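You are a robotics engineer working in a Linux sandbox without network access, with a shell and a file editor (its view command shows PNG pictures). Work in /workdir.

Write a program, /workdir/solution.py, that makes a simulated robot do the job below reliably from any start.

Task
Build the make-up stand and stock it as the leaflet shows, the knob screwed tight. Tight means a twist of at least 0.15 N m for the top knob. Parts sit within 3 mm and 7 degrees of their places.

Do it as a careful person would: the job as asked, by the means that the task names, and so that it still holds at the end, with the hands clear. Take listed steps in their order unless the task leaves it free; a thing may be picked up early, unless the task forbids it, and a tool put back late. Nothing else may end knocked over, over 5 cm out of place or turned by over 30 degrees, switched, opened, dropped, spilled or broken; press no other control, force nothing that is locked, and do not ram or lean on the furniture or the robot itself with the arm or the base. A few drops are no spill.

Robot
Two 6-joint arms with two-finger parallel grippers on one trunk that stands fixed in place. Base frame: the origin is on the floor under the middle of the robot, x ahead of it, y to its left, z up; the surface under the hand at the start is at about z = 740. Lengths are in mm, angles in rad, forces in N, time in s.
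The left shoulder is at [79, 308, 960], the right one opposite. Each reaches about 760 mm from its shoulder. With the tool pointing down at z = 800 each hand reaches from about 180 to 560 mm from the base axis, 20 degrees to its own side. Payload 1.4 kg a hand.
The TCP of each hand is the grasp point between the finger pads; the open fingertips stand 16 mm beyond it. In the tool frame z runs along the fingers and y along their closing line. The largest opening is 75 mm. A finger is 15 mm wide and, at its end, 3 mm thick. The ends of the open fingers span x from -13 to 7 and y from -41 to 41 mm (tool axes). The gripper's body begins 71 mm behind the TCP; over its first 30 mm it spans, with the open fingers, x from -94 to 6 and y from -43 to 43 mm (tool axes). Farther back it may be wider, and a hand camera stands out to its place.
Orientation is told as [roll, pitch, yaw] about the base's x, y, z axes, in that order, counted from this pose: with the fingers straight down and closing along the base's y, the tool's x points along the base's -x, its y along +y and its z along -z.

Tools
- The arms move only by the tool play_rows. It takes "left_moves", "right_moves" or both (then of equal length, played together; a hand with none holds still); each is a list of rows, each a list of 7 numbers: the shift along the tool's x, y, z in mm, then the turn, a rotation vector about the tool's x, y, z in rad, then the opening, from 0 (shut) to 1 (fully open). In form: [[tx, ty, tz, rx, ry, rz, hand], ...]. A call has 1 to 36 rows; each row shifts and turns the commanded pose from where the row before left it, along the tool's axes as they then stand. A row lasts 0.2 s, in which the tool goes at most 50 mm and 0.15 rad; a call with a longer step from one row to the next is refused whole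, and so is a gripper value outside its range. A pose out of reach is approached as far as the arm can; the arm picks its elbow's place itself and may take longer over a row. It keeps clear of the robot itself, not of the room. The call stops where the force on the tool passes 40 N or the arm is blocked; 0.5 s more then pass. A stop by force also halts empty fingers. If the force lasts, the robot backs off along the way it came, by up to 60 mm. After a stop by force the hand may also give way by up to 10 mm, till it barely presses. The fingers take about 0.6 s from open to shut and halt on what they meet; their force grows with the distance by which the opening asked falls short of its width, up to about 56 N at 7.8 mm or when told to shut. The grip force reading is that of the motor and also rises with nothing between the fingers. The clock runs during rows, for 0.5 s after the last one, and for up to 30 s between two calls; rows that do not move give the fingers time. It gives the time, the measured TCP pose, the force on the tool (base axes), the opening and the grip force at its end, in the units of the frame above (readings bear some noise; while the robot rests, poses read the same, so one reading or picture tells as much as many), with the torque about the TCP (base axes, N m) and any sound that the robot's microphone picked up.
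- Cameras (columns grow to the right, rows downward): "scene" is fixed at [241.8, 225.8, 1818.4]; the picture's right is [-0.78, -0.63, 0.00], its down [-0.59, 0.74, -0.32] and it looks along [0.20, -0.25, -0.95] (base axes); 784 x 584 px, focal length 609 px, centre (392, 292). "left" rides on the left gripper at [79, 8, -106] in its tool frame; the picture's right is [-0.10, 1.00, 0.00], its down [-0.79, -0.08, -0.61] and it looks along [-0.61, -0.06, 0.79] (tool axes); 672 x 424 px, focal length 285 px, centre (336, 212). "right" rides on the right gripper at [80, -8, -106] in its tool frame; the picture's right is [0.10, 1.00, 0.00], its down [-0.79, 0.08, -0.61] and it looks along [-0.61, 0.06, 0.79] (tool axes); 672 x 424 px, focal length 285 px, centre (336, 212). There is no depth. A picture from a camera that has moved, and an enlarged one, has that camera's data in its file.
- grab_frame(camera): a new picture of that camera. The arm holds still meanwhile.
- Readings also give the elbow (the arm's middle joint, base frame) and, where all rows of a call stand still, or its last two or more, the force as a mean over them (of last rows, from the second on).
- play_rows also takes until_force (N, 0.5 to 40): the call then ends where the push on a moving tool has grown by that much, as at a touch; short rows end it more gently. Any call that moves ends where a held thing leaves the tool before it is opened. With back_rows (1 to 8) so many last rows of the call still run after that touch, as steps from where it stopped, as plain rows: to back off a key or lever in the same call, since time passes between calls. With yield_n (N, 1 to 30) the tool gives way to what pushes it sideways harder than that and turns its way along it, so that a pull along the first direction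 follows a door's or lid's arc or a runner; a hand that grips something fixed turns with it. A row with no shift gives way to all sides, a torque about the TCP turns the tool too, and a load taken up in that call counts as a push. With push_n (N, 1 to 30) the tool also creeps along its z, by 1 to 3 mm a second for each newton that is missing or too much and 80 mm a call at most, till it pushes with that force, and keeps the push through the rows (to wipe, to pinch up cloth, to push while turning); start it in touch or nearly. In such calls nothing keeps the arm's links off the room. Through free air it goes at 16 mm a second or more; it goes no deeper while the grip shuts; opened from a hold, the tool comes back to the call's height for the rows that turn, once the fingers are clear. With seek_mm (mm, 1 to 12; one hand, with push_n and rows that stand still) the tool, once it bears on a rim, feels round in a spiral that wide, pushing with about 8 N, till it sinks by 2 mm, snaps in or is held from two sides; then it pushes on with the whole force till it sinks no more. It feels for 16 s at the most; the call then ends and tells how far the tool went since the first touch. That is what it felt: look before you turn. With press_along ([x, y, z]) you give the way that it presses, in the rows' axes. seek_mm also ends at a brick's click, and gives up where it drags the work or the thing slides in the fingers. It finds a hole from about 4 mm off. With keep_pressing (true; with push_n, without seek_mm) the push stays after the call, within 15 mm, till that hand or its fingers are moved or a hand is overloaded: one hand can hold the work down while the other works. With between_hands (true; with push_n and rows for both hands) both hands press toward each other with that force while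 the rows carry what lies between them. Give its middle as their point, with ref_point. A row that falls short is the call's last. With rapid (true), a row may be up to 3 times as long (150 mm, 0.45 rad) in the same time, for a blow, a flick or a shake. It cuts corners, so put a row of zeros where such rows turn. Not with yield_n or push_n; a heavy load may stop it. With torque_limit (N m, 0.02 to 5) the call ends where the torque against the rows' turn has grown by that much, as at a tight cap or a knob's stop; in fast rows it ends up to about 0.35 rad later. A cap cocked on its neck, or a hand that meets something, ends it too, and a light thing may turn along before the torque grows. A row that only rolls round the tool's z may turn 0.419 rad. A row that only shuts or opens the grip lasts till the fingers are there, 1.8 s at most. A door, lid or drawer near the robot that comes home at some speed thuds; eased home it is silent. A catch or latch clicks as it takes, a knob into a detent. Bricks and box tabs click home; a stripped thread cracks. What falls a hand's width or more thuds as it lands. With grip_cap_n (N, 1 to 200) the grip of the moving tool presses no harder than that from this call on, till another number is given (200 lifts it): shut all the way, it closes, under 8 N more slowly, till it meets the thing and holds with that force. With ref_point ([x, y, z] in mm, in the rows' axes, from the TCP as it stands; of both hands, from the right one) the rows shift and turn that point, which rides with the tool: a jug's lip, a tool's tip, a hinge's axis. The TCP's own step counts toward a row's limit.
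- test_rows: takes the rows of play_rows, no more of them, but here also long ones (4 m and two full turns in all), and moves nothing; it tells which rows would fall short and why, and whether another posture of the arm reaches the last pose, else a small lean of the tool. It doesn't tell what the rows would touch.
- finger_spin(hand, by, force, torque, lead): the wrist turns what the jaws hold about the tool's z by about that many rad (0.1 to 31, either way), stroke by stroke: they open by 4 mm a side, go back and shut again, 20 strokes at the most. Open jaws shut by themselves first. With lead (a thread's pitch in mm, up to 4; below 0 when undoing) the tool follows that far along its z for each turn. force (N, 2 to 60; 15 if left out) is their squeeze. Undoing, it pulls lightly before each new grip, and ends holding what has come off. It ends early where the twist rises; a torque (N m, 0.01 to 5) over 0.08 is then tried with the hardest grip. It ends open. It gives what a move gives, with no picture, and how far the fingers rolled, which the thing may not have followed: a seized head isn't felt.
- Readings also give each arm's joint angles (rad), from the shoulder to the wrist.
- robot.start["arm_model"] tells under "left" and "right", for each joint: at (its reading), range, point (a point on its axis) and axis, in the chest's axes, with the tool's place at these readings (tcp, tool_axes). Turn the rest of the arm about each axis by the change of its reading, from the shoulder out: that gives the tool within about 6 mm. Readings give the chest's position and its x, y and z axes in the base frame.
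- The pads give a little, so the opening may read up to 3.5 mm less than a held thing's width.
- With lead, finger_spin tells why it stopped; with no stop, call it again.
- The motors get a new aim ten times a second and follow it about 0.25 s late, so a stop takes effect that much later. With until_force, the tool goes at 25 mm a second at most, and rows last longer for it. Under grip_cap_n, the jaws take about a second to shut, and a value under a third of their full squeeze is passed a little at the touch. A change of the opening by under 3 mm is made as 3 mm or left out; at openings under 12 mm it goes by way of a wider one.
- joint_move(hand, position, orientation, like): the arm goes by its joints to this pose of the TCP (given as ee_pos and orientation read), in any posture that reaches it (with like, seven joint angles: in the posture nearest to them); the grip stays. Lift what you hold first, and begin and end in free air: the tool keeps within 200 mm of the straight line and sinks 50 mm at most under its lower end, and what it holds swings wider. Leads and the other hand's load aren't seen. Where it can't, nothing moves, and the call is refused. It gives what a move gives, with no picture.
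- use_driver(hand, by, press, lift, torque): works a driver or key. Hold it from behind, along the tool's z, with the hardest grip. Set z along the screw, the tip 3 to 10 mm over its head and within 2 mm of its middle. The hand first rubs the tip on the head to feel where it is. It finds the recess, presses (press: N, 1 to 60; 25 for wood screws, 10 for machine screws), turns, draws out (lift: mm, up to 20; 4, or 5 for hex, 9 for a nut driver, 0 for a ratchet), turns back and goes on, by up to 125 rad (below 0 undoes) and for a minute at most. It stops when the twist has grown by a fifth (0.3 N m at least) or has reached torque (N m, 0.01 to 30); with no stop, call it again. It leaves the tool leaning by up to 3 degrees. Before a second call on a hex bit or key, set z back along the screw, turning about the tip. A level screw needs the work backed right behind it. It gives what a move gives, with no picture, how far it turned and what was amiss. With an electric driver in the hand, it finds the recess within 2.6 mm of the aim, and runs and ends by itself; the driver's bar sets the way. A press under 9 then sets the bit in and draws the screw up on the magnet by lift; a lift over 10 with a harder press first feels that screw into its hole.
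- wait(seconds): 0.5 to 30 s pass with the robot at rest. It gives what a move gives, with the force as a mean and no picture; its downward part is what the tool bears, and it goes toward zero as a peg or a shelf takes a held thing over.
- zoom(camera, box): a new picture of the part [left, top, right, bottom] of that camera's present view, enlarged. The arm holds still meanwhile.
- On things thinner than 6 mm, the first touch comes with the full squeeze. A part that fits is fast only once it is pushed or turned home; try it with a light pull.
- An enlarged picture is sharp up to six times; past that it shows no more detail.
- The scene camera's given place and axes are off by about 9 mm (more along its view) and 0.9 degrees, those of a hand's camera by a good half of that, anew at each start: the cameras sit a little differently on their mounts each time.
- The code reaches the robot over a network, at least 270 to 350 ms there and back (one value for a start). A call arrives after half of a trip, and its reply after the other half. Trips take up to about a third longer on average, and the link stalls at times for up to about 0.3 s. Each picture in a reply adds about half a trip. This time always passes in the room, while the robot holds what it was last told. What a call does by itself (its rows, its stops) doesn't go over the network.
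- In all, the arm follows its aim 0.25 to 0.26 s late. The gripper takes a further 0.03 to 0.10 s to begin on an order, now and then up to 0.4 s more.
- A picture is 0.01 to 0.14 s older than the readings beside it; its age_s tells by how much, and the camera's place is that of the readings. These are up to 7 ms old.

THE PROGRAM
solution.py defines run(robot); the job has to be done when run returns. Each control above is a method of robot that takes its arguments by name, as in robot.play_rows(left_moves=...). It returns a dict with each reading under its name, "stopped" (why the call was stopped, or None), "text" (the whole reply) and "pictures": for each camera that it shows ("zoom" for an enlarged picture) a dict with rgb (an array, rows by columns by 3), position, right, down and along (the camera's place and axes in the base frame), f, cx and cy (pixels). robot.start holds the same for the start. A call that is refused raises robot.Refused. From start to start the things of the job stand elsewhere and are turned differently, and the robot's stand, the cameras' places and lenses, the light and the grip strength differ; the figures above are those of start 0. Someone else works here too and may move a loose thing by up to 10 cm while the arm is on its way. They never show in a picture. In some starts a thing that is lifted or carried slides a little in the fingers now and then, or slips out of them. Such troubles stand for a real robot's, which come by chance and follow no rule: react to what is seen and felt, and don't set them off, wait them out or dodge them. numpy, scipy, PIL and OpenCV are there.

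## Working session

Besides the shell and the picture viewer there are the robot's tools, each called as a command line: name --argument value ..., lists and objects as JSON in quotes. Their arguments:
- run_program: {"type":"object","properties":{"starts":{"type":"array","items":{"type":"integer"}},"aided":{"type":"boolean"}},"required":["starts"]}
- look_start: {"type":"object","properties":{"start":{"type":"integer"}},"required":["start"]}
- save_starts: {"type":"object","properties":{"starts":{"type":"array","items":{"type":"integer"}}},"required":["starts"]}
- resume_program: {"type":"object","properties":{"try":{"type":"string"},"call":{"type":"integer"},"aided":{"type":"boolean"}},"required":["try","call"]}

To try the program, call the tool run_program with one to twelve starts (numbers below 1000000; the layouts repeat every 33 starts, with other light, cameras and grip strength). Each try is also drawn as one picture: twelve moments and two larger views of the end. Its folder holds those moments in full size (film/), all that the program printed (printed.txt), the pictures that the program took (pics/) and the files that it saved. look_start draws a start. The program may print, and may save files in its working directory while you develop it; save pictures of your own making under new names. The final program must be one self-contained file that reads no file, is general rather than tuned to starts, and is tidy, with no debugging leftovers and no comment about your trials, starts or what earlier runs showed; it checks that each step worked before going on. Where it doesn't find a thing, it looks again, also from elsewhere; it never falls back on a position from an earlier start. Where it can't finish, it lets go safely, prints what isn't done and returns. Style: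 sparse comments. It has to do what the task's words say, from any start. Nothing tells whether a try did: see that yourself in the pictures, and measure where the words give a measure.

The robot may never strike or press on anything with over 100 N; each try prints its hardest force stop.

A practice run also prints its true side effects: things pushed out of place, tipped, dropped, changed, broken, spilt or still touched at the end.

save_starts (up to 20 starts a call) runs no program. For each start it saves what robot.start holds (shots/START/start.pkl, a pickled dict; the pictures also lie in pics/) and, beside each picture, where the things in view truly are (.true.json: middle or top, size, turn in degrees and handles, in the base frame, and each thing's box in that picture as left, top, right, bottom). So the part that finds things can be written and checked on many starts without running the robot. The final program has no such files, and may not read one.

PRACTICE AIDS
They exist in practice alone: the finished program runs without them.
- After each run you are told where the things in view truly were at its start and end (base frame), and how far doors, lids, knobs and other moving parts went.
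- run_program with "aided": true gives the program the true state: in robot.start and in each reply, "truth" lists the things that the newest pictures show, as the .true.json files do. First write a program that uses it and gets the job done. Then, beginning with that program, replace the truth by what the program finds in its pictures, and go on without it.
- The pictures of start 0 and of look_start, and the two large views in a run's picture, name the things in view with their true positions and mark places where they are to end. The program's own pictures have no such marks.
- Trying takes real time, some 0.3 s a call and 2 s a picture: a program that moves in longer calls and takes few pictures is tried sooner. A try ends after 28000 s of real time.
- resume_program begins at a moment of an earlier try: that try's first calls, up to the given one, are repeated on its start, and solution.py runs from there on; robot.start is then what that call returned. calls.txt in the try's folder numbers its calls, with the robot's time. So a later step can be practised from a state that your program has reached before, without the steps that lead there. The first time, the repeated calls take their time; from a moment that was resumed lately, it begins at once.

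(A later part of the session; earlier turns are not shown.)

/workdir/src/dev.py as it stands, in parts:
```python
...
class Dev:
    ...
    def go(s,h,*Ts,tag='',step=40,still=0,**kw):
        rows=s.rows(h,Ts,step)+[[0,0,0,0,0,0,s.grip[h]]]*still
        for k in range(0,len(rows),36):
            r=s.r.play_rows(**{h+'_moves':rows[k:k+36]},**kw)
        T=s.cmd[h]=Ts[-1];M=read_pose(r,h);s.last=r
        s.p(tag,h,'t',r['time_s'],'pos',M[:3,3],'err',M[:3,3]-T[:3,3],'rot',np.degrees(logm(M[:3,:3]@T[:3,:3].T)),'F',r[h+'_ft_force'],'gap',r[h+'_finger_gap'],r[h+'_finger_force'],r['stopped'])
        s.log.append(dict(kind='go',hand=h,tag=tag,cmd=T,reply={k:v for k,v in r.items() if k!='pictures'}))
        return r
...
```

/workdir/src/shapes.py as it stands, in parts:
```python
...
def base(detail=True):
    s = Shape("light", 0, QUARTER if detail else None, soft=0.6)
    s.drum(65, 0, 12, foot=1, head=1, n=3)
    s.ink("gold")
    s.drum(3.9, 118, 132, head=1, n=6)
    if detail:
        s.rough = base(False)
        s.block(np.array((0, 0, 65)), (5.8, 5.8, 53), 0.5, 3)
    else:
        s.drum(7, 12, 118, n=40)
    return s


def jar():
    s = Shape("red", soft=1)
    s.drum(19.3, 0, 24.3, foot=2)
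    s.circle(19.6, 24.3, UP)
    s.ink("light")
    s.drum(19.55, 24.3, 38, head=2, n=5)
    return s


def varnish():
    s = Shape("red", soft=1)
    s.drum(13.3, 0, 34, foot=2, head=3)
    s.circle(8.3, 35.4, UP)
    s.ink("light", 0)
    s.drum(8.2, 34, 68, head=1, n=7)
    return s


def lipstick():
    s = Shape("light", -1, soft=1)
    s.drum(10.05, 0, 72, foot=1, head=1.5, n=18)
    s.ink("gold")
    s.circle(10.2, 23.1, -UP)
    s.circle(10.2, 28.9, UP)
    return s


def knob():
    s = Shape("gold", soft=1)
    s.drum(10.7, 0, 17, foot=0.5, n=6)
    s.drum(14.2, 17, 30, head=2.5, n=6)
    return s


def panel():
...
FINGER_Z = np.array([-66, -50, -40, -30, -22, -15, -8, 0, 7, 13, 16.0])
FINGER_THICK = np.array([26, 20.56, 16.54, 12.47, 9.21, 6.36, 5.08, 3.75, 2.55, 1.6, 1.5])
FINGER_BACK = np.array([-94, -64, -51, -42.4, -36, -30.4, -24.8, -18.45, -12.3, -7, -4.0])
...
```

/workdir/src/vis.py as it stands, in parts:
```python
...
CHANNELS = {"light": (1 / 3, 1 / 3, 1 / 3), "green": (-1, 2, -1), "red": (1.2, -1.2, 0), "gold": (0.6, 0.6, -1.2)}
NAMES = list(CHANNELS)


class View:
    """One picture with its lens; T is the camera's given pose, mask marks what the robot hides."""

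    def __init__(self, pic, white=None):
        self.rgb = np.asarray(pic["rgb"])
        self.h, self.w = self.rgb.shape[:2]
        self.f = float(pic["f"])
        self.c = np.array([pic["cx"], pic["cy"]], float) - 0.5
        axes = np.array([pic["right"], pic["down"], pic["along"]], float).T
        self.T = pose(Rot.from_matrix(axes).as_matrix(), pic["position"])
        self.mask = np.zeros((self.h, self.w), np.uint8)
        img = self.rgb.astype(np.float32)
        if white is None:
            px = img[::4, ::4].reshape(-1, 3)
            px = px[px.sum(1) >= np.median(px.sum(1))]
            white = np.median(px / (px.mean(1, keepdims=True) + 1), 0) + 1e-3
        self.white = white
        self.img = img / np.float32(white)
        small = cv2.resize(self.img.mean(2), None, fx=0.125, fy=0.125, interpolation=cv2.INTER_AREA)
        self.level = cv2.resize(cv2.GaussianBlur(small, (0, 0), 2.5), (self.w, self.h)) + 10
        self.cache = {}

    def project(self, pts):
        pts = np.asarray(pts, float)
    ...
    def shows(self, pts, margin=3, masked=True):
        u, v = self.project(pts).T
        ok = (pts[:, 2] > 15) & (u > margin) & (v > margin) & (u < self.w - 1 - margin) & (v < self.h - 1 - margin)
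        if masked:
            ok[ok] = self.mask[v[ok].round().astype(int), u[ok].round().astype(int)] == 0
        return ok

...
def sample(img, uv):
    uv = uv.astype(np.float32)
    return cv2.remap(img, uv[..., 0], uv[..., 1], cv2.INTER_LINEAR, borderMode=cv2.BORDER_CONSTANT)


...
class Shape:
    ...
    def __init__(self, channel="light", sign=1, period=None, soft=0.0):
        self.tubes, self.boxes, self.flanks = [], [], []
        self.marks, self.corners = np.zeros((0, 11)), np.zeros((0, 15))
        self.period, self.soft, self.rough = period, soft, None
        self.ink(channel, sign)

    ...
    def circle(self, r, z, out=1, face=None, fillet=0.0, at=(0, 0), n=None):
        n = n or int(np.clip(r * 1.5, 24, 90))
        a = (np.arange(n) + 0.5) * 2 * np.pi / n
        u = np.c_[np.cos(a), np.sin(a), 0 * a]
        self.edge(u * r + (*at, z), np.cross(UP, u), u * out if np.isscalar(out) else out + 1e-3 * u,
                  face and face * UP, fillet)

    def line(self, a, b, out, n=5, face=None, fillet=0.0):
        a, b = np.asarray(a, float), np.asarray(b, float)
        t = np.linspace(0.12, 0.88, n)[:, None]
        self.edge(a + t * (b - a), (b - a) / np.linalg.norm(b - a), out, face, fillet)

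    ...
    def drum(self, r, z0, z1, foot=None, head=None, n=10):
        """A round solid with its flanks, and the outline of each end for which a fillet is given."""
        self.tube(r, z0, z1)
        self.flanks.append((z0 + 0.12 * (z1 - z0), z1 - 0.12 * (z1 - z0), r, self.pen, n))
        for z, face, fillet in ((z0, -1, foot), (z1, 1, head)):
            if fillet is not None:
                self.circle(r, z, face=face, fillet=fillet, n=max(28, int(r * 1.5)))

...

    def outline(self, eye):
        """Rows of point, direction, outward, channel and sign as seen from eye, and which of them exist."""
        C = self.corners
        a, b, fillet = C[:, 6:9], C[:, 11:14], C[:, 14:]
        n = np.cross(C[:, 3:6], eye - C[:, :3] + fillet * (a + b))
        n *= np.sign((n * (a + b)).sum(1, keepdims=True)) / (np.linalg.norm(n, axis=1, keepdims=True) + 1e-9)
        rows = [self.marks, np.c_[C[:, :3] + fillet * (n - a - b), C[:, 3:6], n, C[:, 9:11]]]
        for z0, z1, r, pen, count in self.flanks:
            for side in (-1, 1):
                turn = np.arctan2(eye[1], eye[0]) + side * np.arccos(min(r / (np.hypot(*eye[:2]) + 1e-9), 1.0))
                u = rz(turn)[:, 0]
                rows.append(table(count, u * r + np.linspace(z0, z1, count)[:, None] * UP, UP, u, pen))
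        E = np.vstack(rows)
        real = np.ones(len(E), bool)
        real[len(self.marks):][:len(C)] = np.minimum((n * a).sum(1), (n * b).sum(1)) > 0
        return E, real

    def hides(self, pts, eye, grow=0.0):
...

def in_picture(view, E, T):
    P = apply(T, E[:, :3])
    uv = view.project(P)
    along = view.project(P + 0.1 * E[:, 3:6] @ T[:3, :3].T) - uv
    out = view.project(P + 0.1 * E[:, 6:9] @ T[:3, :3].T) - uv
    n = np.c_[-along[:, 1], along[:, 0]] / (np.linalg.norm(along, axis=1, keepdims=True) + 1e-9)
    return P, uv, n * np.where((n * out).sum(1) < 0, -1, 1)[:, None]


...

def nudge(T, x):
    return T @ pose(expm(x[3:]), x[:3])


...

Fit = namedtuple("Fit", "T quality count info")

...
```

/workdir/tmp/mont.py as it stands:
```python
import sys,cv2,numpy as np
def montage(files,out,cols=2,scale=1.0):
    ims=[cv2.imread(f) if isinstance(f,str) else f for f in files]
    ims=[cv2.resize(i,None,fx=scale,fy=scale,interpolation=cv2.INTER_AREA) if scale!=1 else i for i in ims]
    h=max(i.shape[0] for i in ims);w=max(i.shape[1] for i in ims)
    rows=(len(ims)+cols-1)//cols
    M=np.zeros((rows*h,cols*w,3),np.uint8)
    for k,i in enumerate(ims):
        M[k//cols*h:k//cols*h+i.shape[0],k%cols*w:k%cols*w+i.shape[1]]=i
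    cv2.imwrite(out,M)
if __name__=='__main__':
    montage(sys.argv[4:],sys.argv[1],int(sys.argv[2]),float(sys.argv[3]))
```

```bash
cd /workdir; cat > src/kin.py <<'E'
from collections import namedtuple

import numpy as np
from scipy.spatial.transform import Rotation as Rot

DOWN = np.diag([-1.0, 1.0, -1.0])
UP = np.array([0.0, 0.0, 1.0])
SIDE = {"left": 1.0, "right": -1.0}
DEG = np.pi / 180


def about(axis, a):
    i, j = (axis + 1) % 3, (axis + 2) % 3
    R = np.zeros(np.shape(a) + (3, 3))
    R[..., axis, axis] = 1
    R[..., i, i] = R[..., j, j] = np.cos(a)
    R[..., j, i] = np.sin(a)
    R[..., i, j] = -R[..., j, i]
    return R


def rx(a):
    return about(0, a)


def ry(a):
    return about(1, a)


def rz(a):
    return about(2, a)


def pose(R=None, p=(0, 0, 0)):
    R = np.eye(3) if R is None else R
    T = np.zeros(np.broadcast_shapes(R.shape[:-2], np.shape(p)[:-1]) + (4, 4))
    T[..., :3, :3], T[..., :3, 3], T[..., 3, 3] = R, p, 1
    return T


def inv(T):
    R = np.swapaxes(T[..., :3, :3], -1, -2)
    return pose(R, -(R @ T[..., :3, 3:])[..., 0])


def apply(T, pts):
    if T.ndim == 2:
        return np.asarray(pts, float) @ T[:3, :3].T + T[:3, 3]
    return np.asarray(pts, float) @ np.swapaxes(T[..., :3, :3], -1, -2) + T[..., None, :3, 3]


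def expm(v):
    return Rot.from_rotvec(np.array(v)).as_matrix()


def logm(R):
    return Rot.from_matrix(R).as_rotvec()


def nudge(T, x):
    x = np.asarray(x, float)
    return T @ pose(expm(x[..., 3:]), x[..., :3])


def offset(A, B):
    D = inv(A) @ B
    return np.concatenate([D[..., :3, 3], logm(D[..., :3, :3])], -1)


def raised(T, height):
    return pose(None, np.multiply.outer(height, UP)) @ T


def heading(T):
    return np.arctan2(T[..., 1, 0], T[..., 0, 0])


def tilt(T):
    return np.arccos(np.clip(T[..., 2, 2], -1, 1))


def norm(v):
    return np.linalg.norm(v, axis=-1)


def wrap(a, period=2 * np.pi):
    return (a + period / 2) % period - period / 2


def tool_axes(yaw, lean):
    """Fingers leaning forward by lean from straight down, closing along a level line."""
    return rz(yaw) @ ry(-np.asarray(lean)) @ DOWN


def read_pose(reply, hand):
    r, p, y = reply[hand + "_orientation"]
    return pose(rz(y) @ ry(p) @ rx(r) @ DOWN, reply[hand + "_ee_pos"])


LOW = np.array([-2.58, -1.535, 0.035, -1.535, 0.035, -2.059])
HIGH = np.array([3.01, 2.059, 3.054, 1.535, 3.106, 2.059])
UPPER, FORE, WRIST, HAND, OFFSET = 264.0, np.hypot(245.0, 60.0), 74.0, 166.25, 44.0
CRANK = np.arctan2(60.0, 245.0)


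def shoulder(hand):
    return np.array([60, 300 * SIDE[hand], 960])


def forward(hand, q):
    """Frames of the six joints' links and of the tool."""
    s, q = SIDE[hand], np.moveaxis(np.asarray(q), -1, 0)
    T1 = pose(rz(-s * q[0]), shoulder(hand))
    T2 = T1 @ pose(ry(q[1]), (20, 0, 0))
    T3 = T2 @ pose(ry(q[2] - np.pi / 2), (0, 0, UPPER))
    T4 = T3 @ pose(ry(q[3]), (245, 0, 60))
    T5 = T4 @ pose(rz(s * (q[4] - np.pi / 2)), (WRIST, 0, 0))
    T6 = T5 @ pose(rx(-s * q[5]))
    return [T1, T2, T3, T4, T5, T6, T6 @ pose(ry(np.pi / 2), (HAND, 0, -OFFSET))]


def solve(hand, T):
    """Joint angles for tool poses (elbow up) and their least distance from a limit; below 0 is out of reach."""
    s = SIDE[hand]
    w = T[..., :3, 3] - HAND * T[..., :3, 2] - OFFSET * T[..., :3, 0] - shoulder(hand)
    turn = np.arctan2(w[..., 1], w[..., 0])
    R = rz(-turn) @ T[..., :3, :3]
    swing = np.arcsin(np.clip(R[..., 1, 2], -1, 1))
    pitch = np.arctan2(-R[..., 2, 2], R[..., 0, 2])
    roll = rz(-swing) @ ry(-pitch) @ R @ ry(-np.pi / 2)
    a = norm(w[..., :2]) - 20 - WRIST * np.cos(pitch)
    b = w[..., 2] + WRIST * np.sin(pitch)
    d = np.hypot(a, b)
    bend = np.arccos(np.clip((d * d - UPPER ** 2 - FORE ** 2) / (2 * UPPER * FORE), -1, 1))
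    q1 = np.arctan2(a, b) - np.arctan2(FORE * np.sin(bend), UPPER + FORE * np.cos(bend))
    q2 = bend + CRANK
    q = np.stack([-s * turn, q1, q2, pitch - q1 - q2 + np.pi / 2, np.pi / 2 + s * swing,
                  -s * np.arctan2(roll[..., 2, 1], roll[..., 1, 1])], -1)
    return q, np.minimum(np.minimum(q - LOW, HIGH - q).min(-1), (UPPER + FORE - d) / 100)
E
python - <<'E'
s=open('/workdir/src/vis.py').read()
a=s.index("def nudge(");b=s.index('Fit = namedtuple')
s=s[:a]+s[b:]
s=s.replace('''NAMES = list(CHANNELS)
''','''NAMES = list(CHANNELS)
# Ranges of brightness, red over green and green over blue.
TINTS = {"white": ((1.15, 9), (-0.1, 0.1), (-0.1, 0.1)), "pink": ((0.25, 9), (0.09, 0.6), (-0.1, 0.16)),
         "red": ((0, 1.2), (0.5, 9), (-0.2, 0.18)), "navy": ((0, 0.6), (-0.25, 0.15), (-9, -0.05)),
         "gold": ((0.2, 9), (0.04, 0.45), (0.17, 9)), "green": ((0.15, 9), (-9, -0.07), (0.03, 9))}
''')
s=s.replace('''        self.cache = {}

    def project''','''        self.grey = np.median(small) + 1
        self.cache = {}

    def project''')
s=s.replace('''        self.period, self.soft, self.rough = period, soft, None
''','''        self.period, self.soft, self.rough, self.patches = period, soft, None, []
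''')
s=s.replace('''    def outline(self, eye):''','''    def patch(self, tint, r, z0, z1=None):
        """Colour of a round side from z0 to z1, or of a level top at z0."""
        u = rz(np.arange(16) * np.pi / 8)[:, :, 0]
        if z1 is None:
            self.patches.append((tint, np.vstack([u * r, u * r / 2]) + z0 * UP, np.tile(UP, (32, 1))))
        else:
            self.patches.append((tint, np.vstack([u * r + z * UP for z in np.linspace(z0, z1, 4)]), np.tile(u, (4, 1))))

    def outline(self, eye):''')
s=s.replace('''def in_picture(''','''def colour(view, shape, T, screens=()):
    """How well the picture shows the shape's colours, from 0 to 1."""
    eye, shares = inv(T)[:3, 3], []
    for tint, pts, out in shape.patches:
        P = apply(T, pts)
        ok = view.shows(P) & (((eye - pts) * out).sum(1) > 0.25 * norm(eye - pts)) & ~shape.hides(pts, eye, -1.0)
        for other, U, grow in screens:
            ok &= ~other.hides(apply(inv(U), P), inv(U)[:3, 3], grow)
        if ok.sum() >= 4:
            r, g, b = sample(view.img, view.project(P[ok])[:, None])[:, 0].T
            mean = (r + g + b) / 3
            values = (mean / view.grey, (r - g) / (mean + 8), (g - b) / (mean + 8))
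            shares.append(np.all([(lo < v) & (v < hi) for v, (lo, hi) in zip(values, TINTS[tint])], 0).mean())
    return np.mean(shares) if shares else 0.5 if shape.patches else 1.0


def in_picture(''')
open('/workdir/src/vis.py','w').write(s)
s=open('/workdir/src/shapes.py').read()
s=s.replace('''    s.drum(19.55, 24.3, 38, head=2, n=5)
''','''    s.drum(19.55, 24.3, 38, head=2, n=5)
    s.circle(18.9, 37.6, n=20)
    s.patch("white", 15, 38)
    s.patch("pink", 19.3, 6, 20)
''').replace('''    s.drum(8.2, 34, 68, head=1, n=7)
''','''    s.drum(8.2, 34, 68, head=1, n=7)
    s.patch("white", 5, 68)
    s.patch("red", 13.3, 18, 31)
    s.patch("red", 11.5, 34.5)
''').replace('''    s.circle(10.2, 28.9, UP)
''','''    s.circle(10.2, 28.9, UP)
    s.patch("navy", 10, 36, 66)
    s.patch("navy", 7, 72)
''').replace('''    s.drum(14.2, 17, 30, head=2.5, n=6)
''','''    s.drum(14.2, 17, 30, head=2.5, n=6)
    s.patch("gold", 14.2, 19, 27)
    s.patch("gold", 10, 30)
''').replace('''    if detail:
        s.rough = base(False)''','''    s.patch("gold", 6, 25, 110)
    if detail:
        s.rough = base(False)''')
s+='''

def gripper_balls(gap):
    """Rows of place and radius that fill the fingers, the gripper's body and its camera."""
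    z = np.r_[16, 13, 10, 7, 4:-31:-4, -34:-67:-6]
    thick, back = np.interp(z, FINGER_Z, FINGER_THICK), np.interp(z, FINGER_Z, FINGER_BACK)
    rows = []
    for zk, t, b in zip(z, thick, back):
        for x in np.linspace(b, 7 if zk < 14 else 4.6, 3 if zk > 0 else 5):
            rows += [(x, side * (gap / 2 + y), zk, 0) for side in (-1, 1) for y in ((t,) if t < 3 else (0, t))]
    rows += [(x, y, zk, 14) for x in np.linspace(-82, -6, 5) for y in np.linspace(-40, 40, 5) for zk in (-76, -95)]
    rows += [(x, 0, -120, 16) for x in (10, 28, 46, 64)] + [(84, y, -112, 21) for y in (-8, 8)]
    return np.array(rows, float)


# For each link, rows of place and radius.
LINK_BALLS = {1: [(0, 0, z, 52) for z in np.linspace(-20, UPPER, 7)],
              2: [(x, 0, min(x, 60), 44) for x in np.linspace(0, 245, 8)],
              3: [(20, 0, 20, 40), (74, 0, 55, 40), (74, 0, 0, 40)],
              5: [(30, 0, 0, 38), (60, 0, 0, 42)]}


def link_balls(frames):
    return (np.concatenate([apply(frames[k], np.array(b)[:, :3]) for k, b in LINK_BALLS.items()], -2),
            np.array([row[3] for b in LINK_BALLS.values() for row in b], float))
'''
open('/workdir/src/shapes.py','w').write(s)
E
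cat > tmp/e3.py <<'E'
import sys;sys.path.insert(0,'/workdir/src');sys.path.insert(0,'/workdir/tmp')
from shapes import *
import pickle
from mont import montage
ims=[]
for s in (0,1,6,14):
    d=pickle.load(open(f'../shots/{s}/start.pkl','rb'));v=View(d['pictures']['scene']);img=cv2.LUT(v.rgb[:,:,::-1].copy(),(255*(np.arange(256)/255)**.7).astype(np.uint8))
    for h in SIDE:
        F=forward(h,solve(h,read_pose(d,h))[0]);p,r=link_balls(F);g=gripper_balls(75)
        P=apply(inv(v.T),np.vstack([p,apply(F[-1],g[:,:3])]));r=np.r_[r,g[:,3]]
        for uv,z,k in zip(v.project(P),P[:,2],r): cv2.circle(img,tuple(uv.round().astype(int).tolist()),int(k*v.f/z),(0,255,0),1)
    ims.append(img)
montage(ims,'a.png',2)
E
cd tmp; rm -f a.png; python e3.py
```

```text
(no output)
```

View /workdir/tmp/a.png

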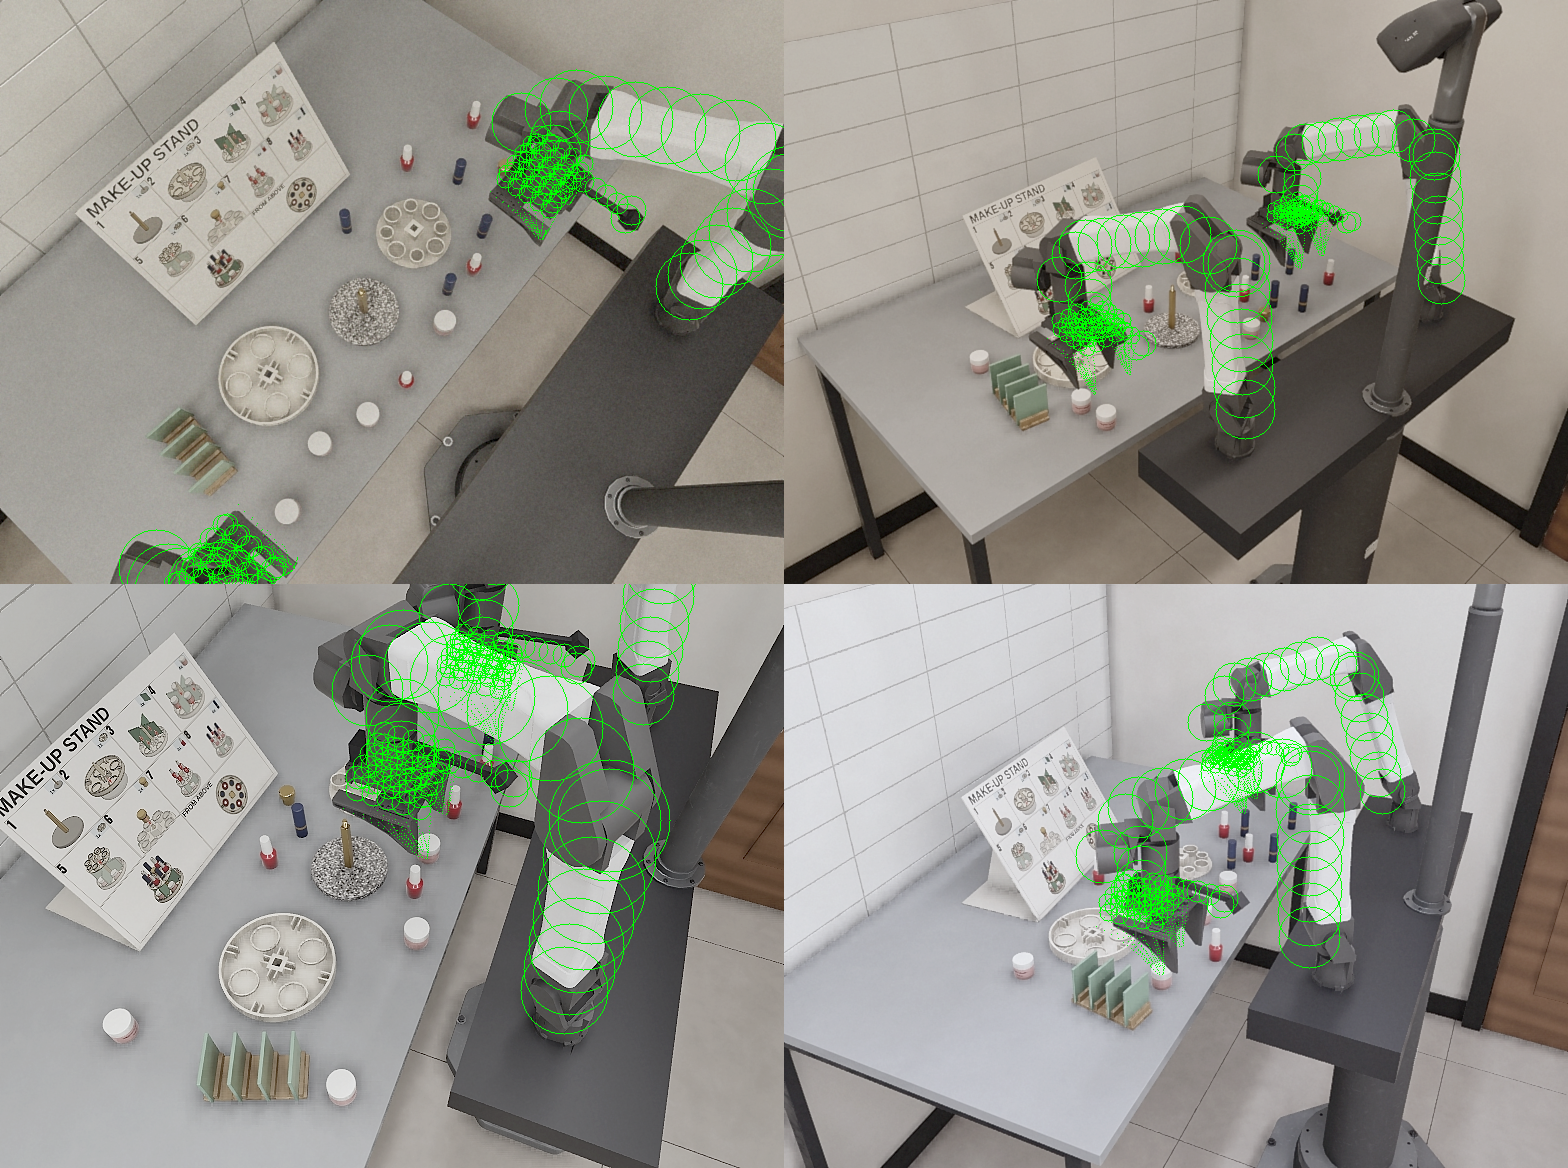

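```bash
cd /workdir; cat > solution.py <<'E'
import sys;sys.path.insert(0,'/workdir/src')
from dev import *
B=np.array([.1,.4,.5,.6,.55,.65])*DEG
def run(robot):
    d=Dev(robot);rng=np.random.default_rng(1);out=[]
    home={h:pose(tool_axes(0,25*DEG),(490,220*SIDE[h],860)) for h in SIDE}
    for h in SIDE: d.go(h,raised(home[h],60),home[h],still=2)
    d.p(robot.test_rows(left_moves=[[0,0,0,0,0,0,1]])['text'])
    d.p(robot.test_rows(left_moves=[[0,0,600,0,0,0,1]])['text'])
    last=d.last
    def play(Q):
        rows={}
        for h in SIDE:
            Ts=forward(h,np.array(Q[h]))[-1];C=np.array([d.cmd[h],*Ts[:-1]]);rows[h+'_moves']=np.c_[offset(C,Ts),np.ones(len(Ts))].tolist();d.cmd[h]=Ts[-1]
        return robot.play_rows(**rows)
    for k in range(14):
        for m in 'ABCDE':
            down=k>=9;goal={};Q={}
            if down:
                last=play({h:[solve(h,raised(home[h],z))[0] for z in(5,10,10)] for h in SIDE})
            for h in SIDE:
                goal[h]=pose(None,rng.uniform(-1,1,3)*(2,2,1))@home[h];q1=solve(h,goal[h])[0];q0=solve(h,read_pose(last,h))[0]
                n=5 if down else 2;lead=np.clip(solve(h,d.cmd[h])[0]-q0,-B,B);qs=[]
                for i in range(n):
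                    lead=np.clip(lead+15*(q1-q0)/n,-B,B);qs.append(q0+(q1-q0)*(i+1)/n+(lead if m in'BC' else 0))
                if m in'AB': qs+=[qs[-1]]*3
                if m=='C': qs+=[qs[-1]]*3+[q1]
                if m=='D': qs+=[q1+B*a for a in(2.6,-2.4,2.2,-2,1.8,-1.5,1.2,0)]
                if m=='E': qs+=[q1+B*a for a in(1.8,1.8,-1.6,-1.6,1.3,1.3,-1.1,-1.1,0)]
                Q[h]=qs
            prev=last;last=play(Q);out.append((m,down,goal,{h:read_pose(prev,h) for h in SIDE},{h:read_pose(last,h) for h in SIDE},dict(d.cmd)))
    pickle.dump(out,open('fine.pkl','wb'))
    h='left';d.go(h,raised(home[h],80),still=3)
    T=raised(home[h],85);M=T[:3,:3]@DOWN;y,p,r=Rot.from_matrix(M).as_euler('ZYX')
    r=robot.joint_move(hand=h,position=T[:3,3].tolist(),orientation=[r,p,y]);d.p(r['text'][:700]);d.cmd[h]=T
    d.go(h,T,still=3)
    for x in(30,-60,60,-30):
        T=pose(None,(x,x/2,0))@T;d.go(h,T,step=10,still=4)
E
```

```text
(no output)
```

run_program --starts '[0,17]'

```text
start 0: the program ran to its end; ended at 238 s after 106 calls; force stops 0; side effects: none; picture: runs/009_start0/film.png
truly, at the start (base frame, mm): large tier middle [543.0, 198.0, 750.0], turned 12.0 degrees; small tier middle [520.0, -185.0, 753.0], turned -90.0 degrees; divider panel middle [490.0, 382.0, 786.0], turned -97.0 degrees; night cream jar middle [361.0, 344.0, 759.0], turned -86.0 degrees; nail varnish bottle middle [347.0, 53.0, 774.0], turned 119.0 degrees; navy lipstick middle [416.0, -269.0, 776.0], turned -115.0 degrees; divider panel middle [528.0, 377.0, 786.0], turned -97.0 degrees; night cream jar middle [360.0, -74.0, 759.0], turned 33.0 degrees; nail varnish bottle middle [385.0, -196.0, 774.0], turned 22.0 degrees; navy lipstick middle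 [524.0, -332.0, 776.0], turned -1.0 degrees; divider panel middle [565.0, 372.0, 786.0], turned -97.0 degrees; night cream jar middle [361.0, 141.0, 759.0], turned -1.0 degrees; nail varnish bottle middle [624.0, -293.0, 774.0], turned 109.0 degrees; navy lipstick middle [396.0, -133.0, 776.0], turned -31.0 degrees; divider panel middle [603.0, 367.0, 786.0], turned -97.0 degrees; night cream jar middle [392.0, 230.0, 759.0], turned 29.0 degrees
truly, at the end (base frame, mm): large tier middle [543.0, 198.0, 750.0], turned 12.0 degrees; small tier middle [520.0, -185.0, 753.0], turned -90.0 degrees; divider panel middle [490.0, 382.0, 786.0], turned -97.0 degrees; night cream jar middle [361.0, 344.0, 759.0], turned -86.0 degrees; nail varnish bottle middle [347.0, 53.0, 774.0], turned 119.0 degrees; navy lipstick middle [416.0, -269.0, 776.0], turned -115.0 degrees; divider panel middle [528.0, 377.0, 786.0], turned -97.0 degrees; night cream jar middle [360.0, -74.0, 759.0], turned 33.0 degrees; nail varnish bottle middle [385.0, -196.0, 774.0], turned 22.0 degrees; navy lipstick middle [524.0, -332.0, 776.0], turned -1.0 degrees; divider panel middle [565.0, 372.0, 786.0], turned -97.0 degrees; night cream jar middle [361.0, 141.0, 759.0], turned -1.0 degrees; nail varnish bottle middle [624.0, -293.0, 774.0], turned 109.0 degrees; navy lipstick middle [396.0, -133.0, 776.0], turned -31.0 degrees; divider panel middle [603.0, 367.0, 786.0], turned -97.0 degrees; night cream jar middle [392.0, 230.0, 759.0], turned 29.0 degrees

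start 17: the program ran to its end; ended at 240 s after 106 calls; force stops 0; side effects: none; picture: runs/009_start17/film.png
truly, at the start (base frame, mm): large tier middle [507.0, 124.0, 750.0], turned -177.0 degrees; small tier middle [446.0, -262.0, 753.0], turned 87.0 degrees; divider panel middle [393.0, 310.0, 786.0], turned -90.0 degrees; night cream jar middle [329.0, 292.0, 759.0], turned 119.0 degrees; nail varnish bottle middle [334.0, 103.0, 774.0], turned -29.0 degrees; navy lipstick middle [329.0, -485.0, 776.0], turned -78.0 degrees; divider panel middle [431.0, 310.0, 786.0], turned -90.0 degrees; night cream jar middle [560.0, 283.0, 759.0], turned 81.0 degrees; nail varnish bottle middle [328.0, -234.0, 774.0], turned 144.0 degrees; navy lipstick middle [628.0, -212.0, 776.0], turned -102.0 degrees; divider panel middle [469.0, 310.0, 786.0], turned -90.0 degrees; night cream jar middle [300.0, -127.0, 759.0], turned 143.0 degrees; nail varnish bottle middle [381.0, -405.0, 774.0], turned 136.0 degrees; navy lipstick middle [625.0, -419.0, 776.0], turned -1.0 degrees; divider panel middle [507.0, 310.0, 786.0], turned -90.0 degrees; night cream jar middle [552.0, -27.0, 759.0], turned 149.0 degrees
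truly, at the end (base frame, mm): large tier middle [507.0, 124.0, 750.0], turned -177.0 degrees; small tier middle [446.0, -262.0, 753.0], turned 87.0 degrees; divider panel middle [393.0, 310.0, 786.0], turned -90.0 degrees; night cream jar middle [329.0, 292.0, 759.0], turned 119.0 degrees; nail varnish bottle middle [334.0, 103.0, 774.0], turned -29.0 degrees; divider panel middle [431.0, 310.0, 786.0], turned -90.0 degrees; night cream jar middle [560.0, 283.0, 759.0], turned 81.0 degrees; nail varnish bottle middle [328.0, -234.0, 774.0], turned 144.0 degrees; navy lipstick middle [628.0, -212.0, 776.0], turned -102.0 degrees; divider panel middle [469.0, 310.0, 786.0], turned -90.0 degrees; night cream jar middle [300.0, -127.0, 759.0], turned 143.0 degrees; nail varnish bottle middle [381.0, -405.0, 774.0], turned 136.0 degrees; navy lipstick middle [625.0, -419.0, 776.0], turned -1.0 degrees; divider panel middle [507.0, 310.0, 786.0], turned -90.0 degrees; night cream jar middle [552.0, -27.0, 759.0], turned 149.0 degrees; nail varnish bottle middle [312.0, -366.0, 774.0], turned -95.0 degrees
```

```bash
cd /workdir && ls src tmp runs && cat runs/009_start0/log.txt | head -60
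```

```text
runs:
002_start0
003_start0
004_start0
005_start0
006_start0
007_start0
008_start0
009_start0
009_start17

src:
__pycache__
dev.py
draw.py
kin.py
shapes.py
vis.py
x1.py

tmp:
a.png
b.png
b1.py
bases.pkl
c1.py
c10.py
c11.py
c2.py
c3.py
c4.py
c5.py
c6.py
c7.py
c8.py
c9.py
d1.py
d2.py
d3.py
e1.py
e2.py
e3.py
f1.py
groups.pkl
m0.png
m1.png
m2.png
m3.png
mont.py
obs006.pkl
shapecal.py
shapes2.py
 left t 2.9 pos [487.2 219.3 858.1] err [-2.8 -0.7 -1.9] rot [-0.1   0.48 -0.74] F [0.8, -0.5, 1.5] gap 74.9 0.0 None
 right t 5.5 pos [ 488.8 -219.6  862.4] err [-1.2  0.4  2.4] rot [0.31 0.31 0.32] F [-0.1, -0.4, 2.7] gap 74.9 0.1 None
every row is in reach
left hand would fall short: row 1 (row 1: the arm is stretched; short by 275.0 mm and 0.0 rad; no clear posture reaches the last pose from here)
 left t 224.4 pos [492.1 218.8 935.2] err [ 2.1 -1.2 -4.8] rot [-0.21 -0.1   0.07] F [-1.3, 0.0, -4.0] gap 74.9 0.1 None
time_s: 225.4
left_ee_pos: [492.9, 219.2, 942.9]
left_orientation: [-0.005, -0.442, 0.005]
left_ft_force: [0.7, -0.4, -3.2]
left_ft_torque: [0.01, -0.09, 0.02]
left_finger_gap: 74.9
left_finger_force: 0.1
left_joint angles: [0.197, 0.419, 0.0, 1.48, 0.81, 1.653, 0.183]
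left_elbow: [184.9, 274.9, 1200.9]
right_ee_pos: [490.7, -217.8, 860.1]
right_orientation: [-0.002, -0.438, 0.003]
right_ft_force: [0.6, -0.2, 1.6]
right_ft_torque: [-0.03, 0.01, -0.01]
right_finger_gap: 74.9
right_finger_force: 0.1
right_joint angles: [0.202, 0.492, 0.0, 1.71, 0.51, 1.656, 0.18]
right_elbow: [202.0, -271.0, 1193.0]
chest position: [-0.2, 0.1, 959.9]
chest axes: [[1.0, 0.0, 0.0], [0.0, 1.0, 0.0], [0.0, 0.0, 1.
 left t 227.0 pos [491.8 219.4 943.3] err [ 1.8 -0.6 -1.7] rot [-0.16  0.02  0.21] F [0.1, 0.1, -3.6] gap 74.9 0.1 None
 left t 229.4 pos [521.2 235.  946.8] err [1.2 0.  1.8] rot [-0.1  -0.67  0.52] F [-7.6, 0.4, -2.1] gap 74.9 0.0 None
 left t 232.5 pos [457.6 204.7 942.8] err [-2.4 -0.3 -2.2] rot [-0.2   0.88 -0.73] F [6.6, -1.3, 1.5] gap 74.9 0.0 None
 left t 235.5 pos [522.3 236.2 946.5] err [2.3 1.2 1.5] rot [-0.1  -0.73  0.52] F [-8.4, 0.1, -3.1] gap 74.9 0.1 None
 left t 238.0 pos [488.1 219.8 943. ] err [-1.9 -0.2 -2. ] rot [-0.15  0.76 -0.7 ] F [7.4, -1.1, 1.9] gap 74.9 0.0 None
```

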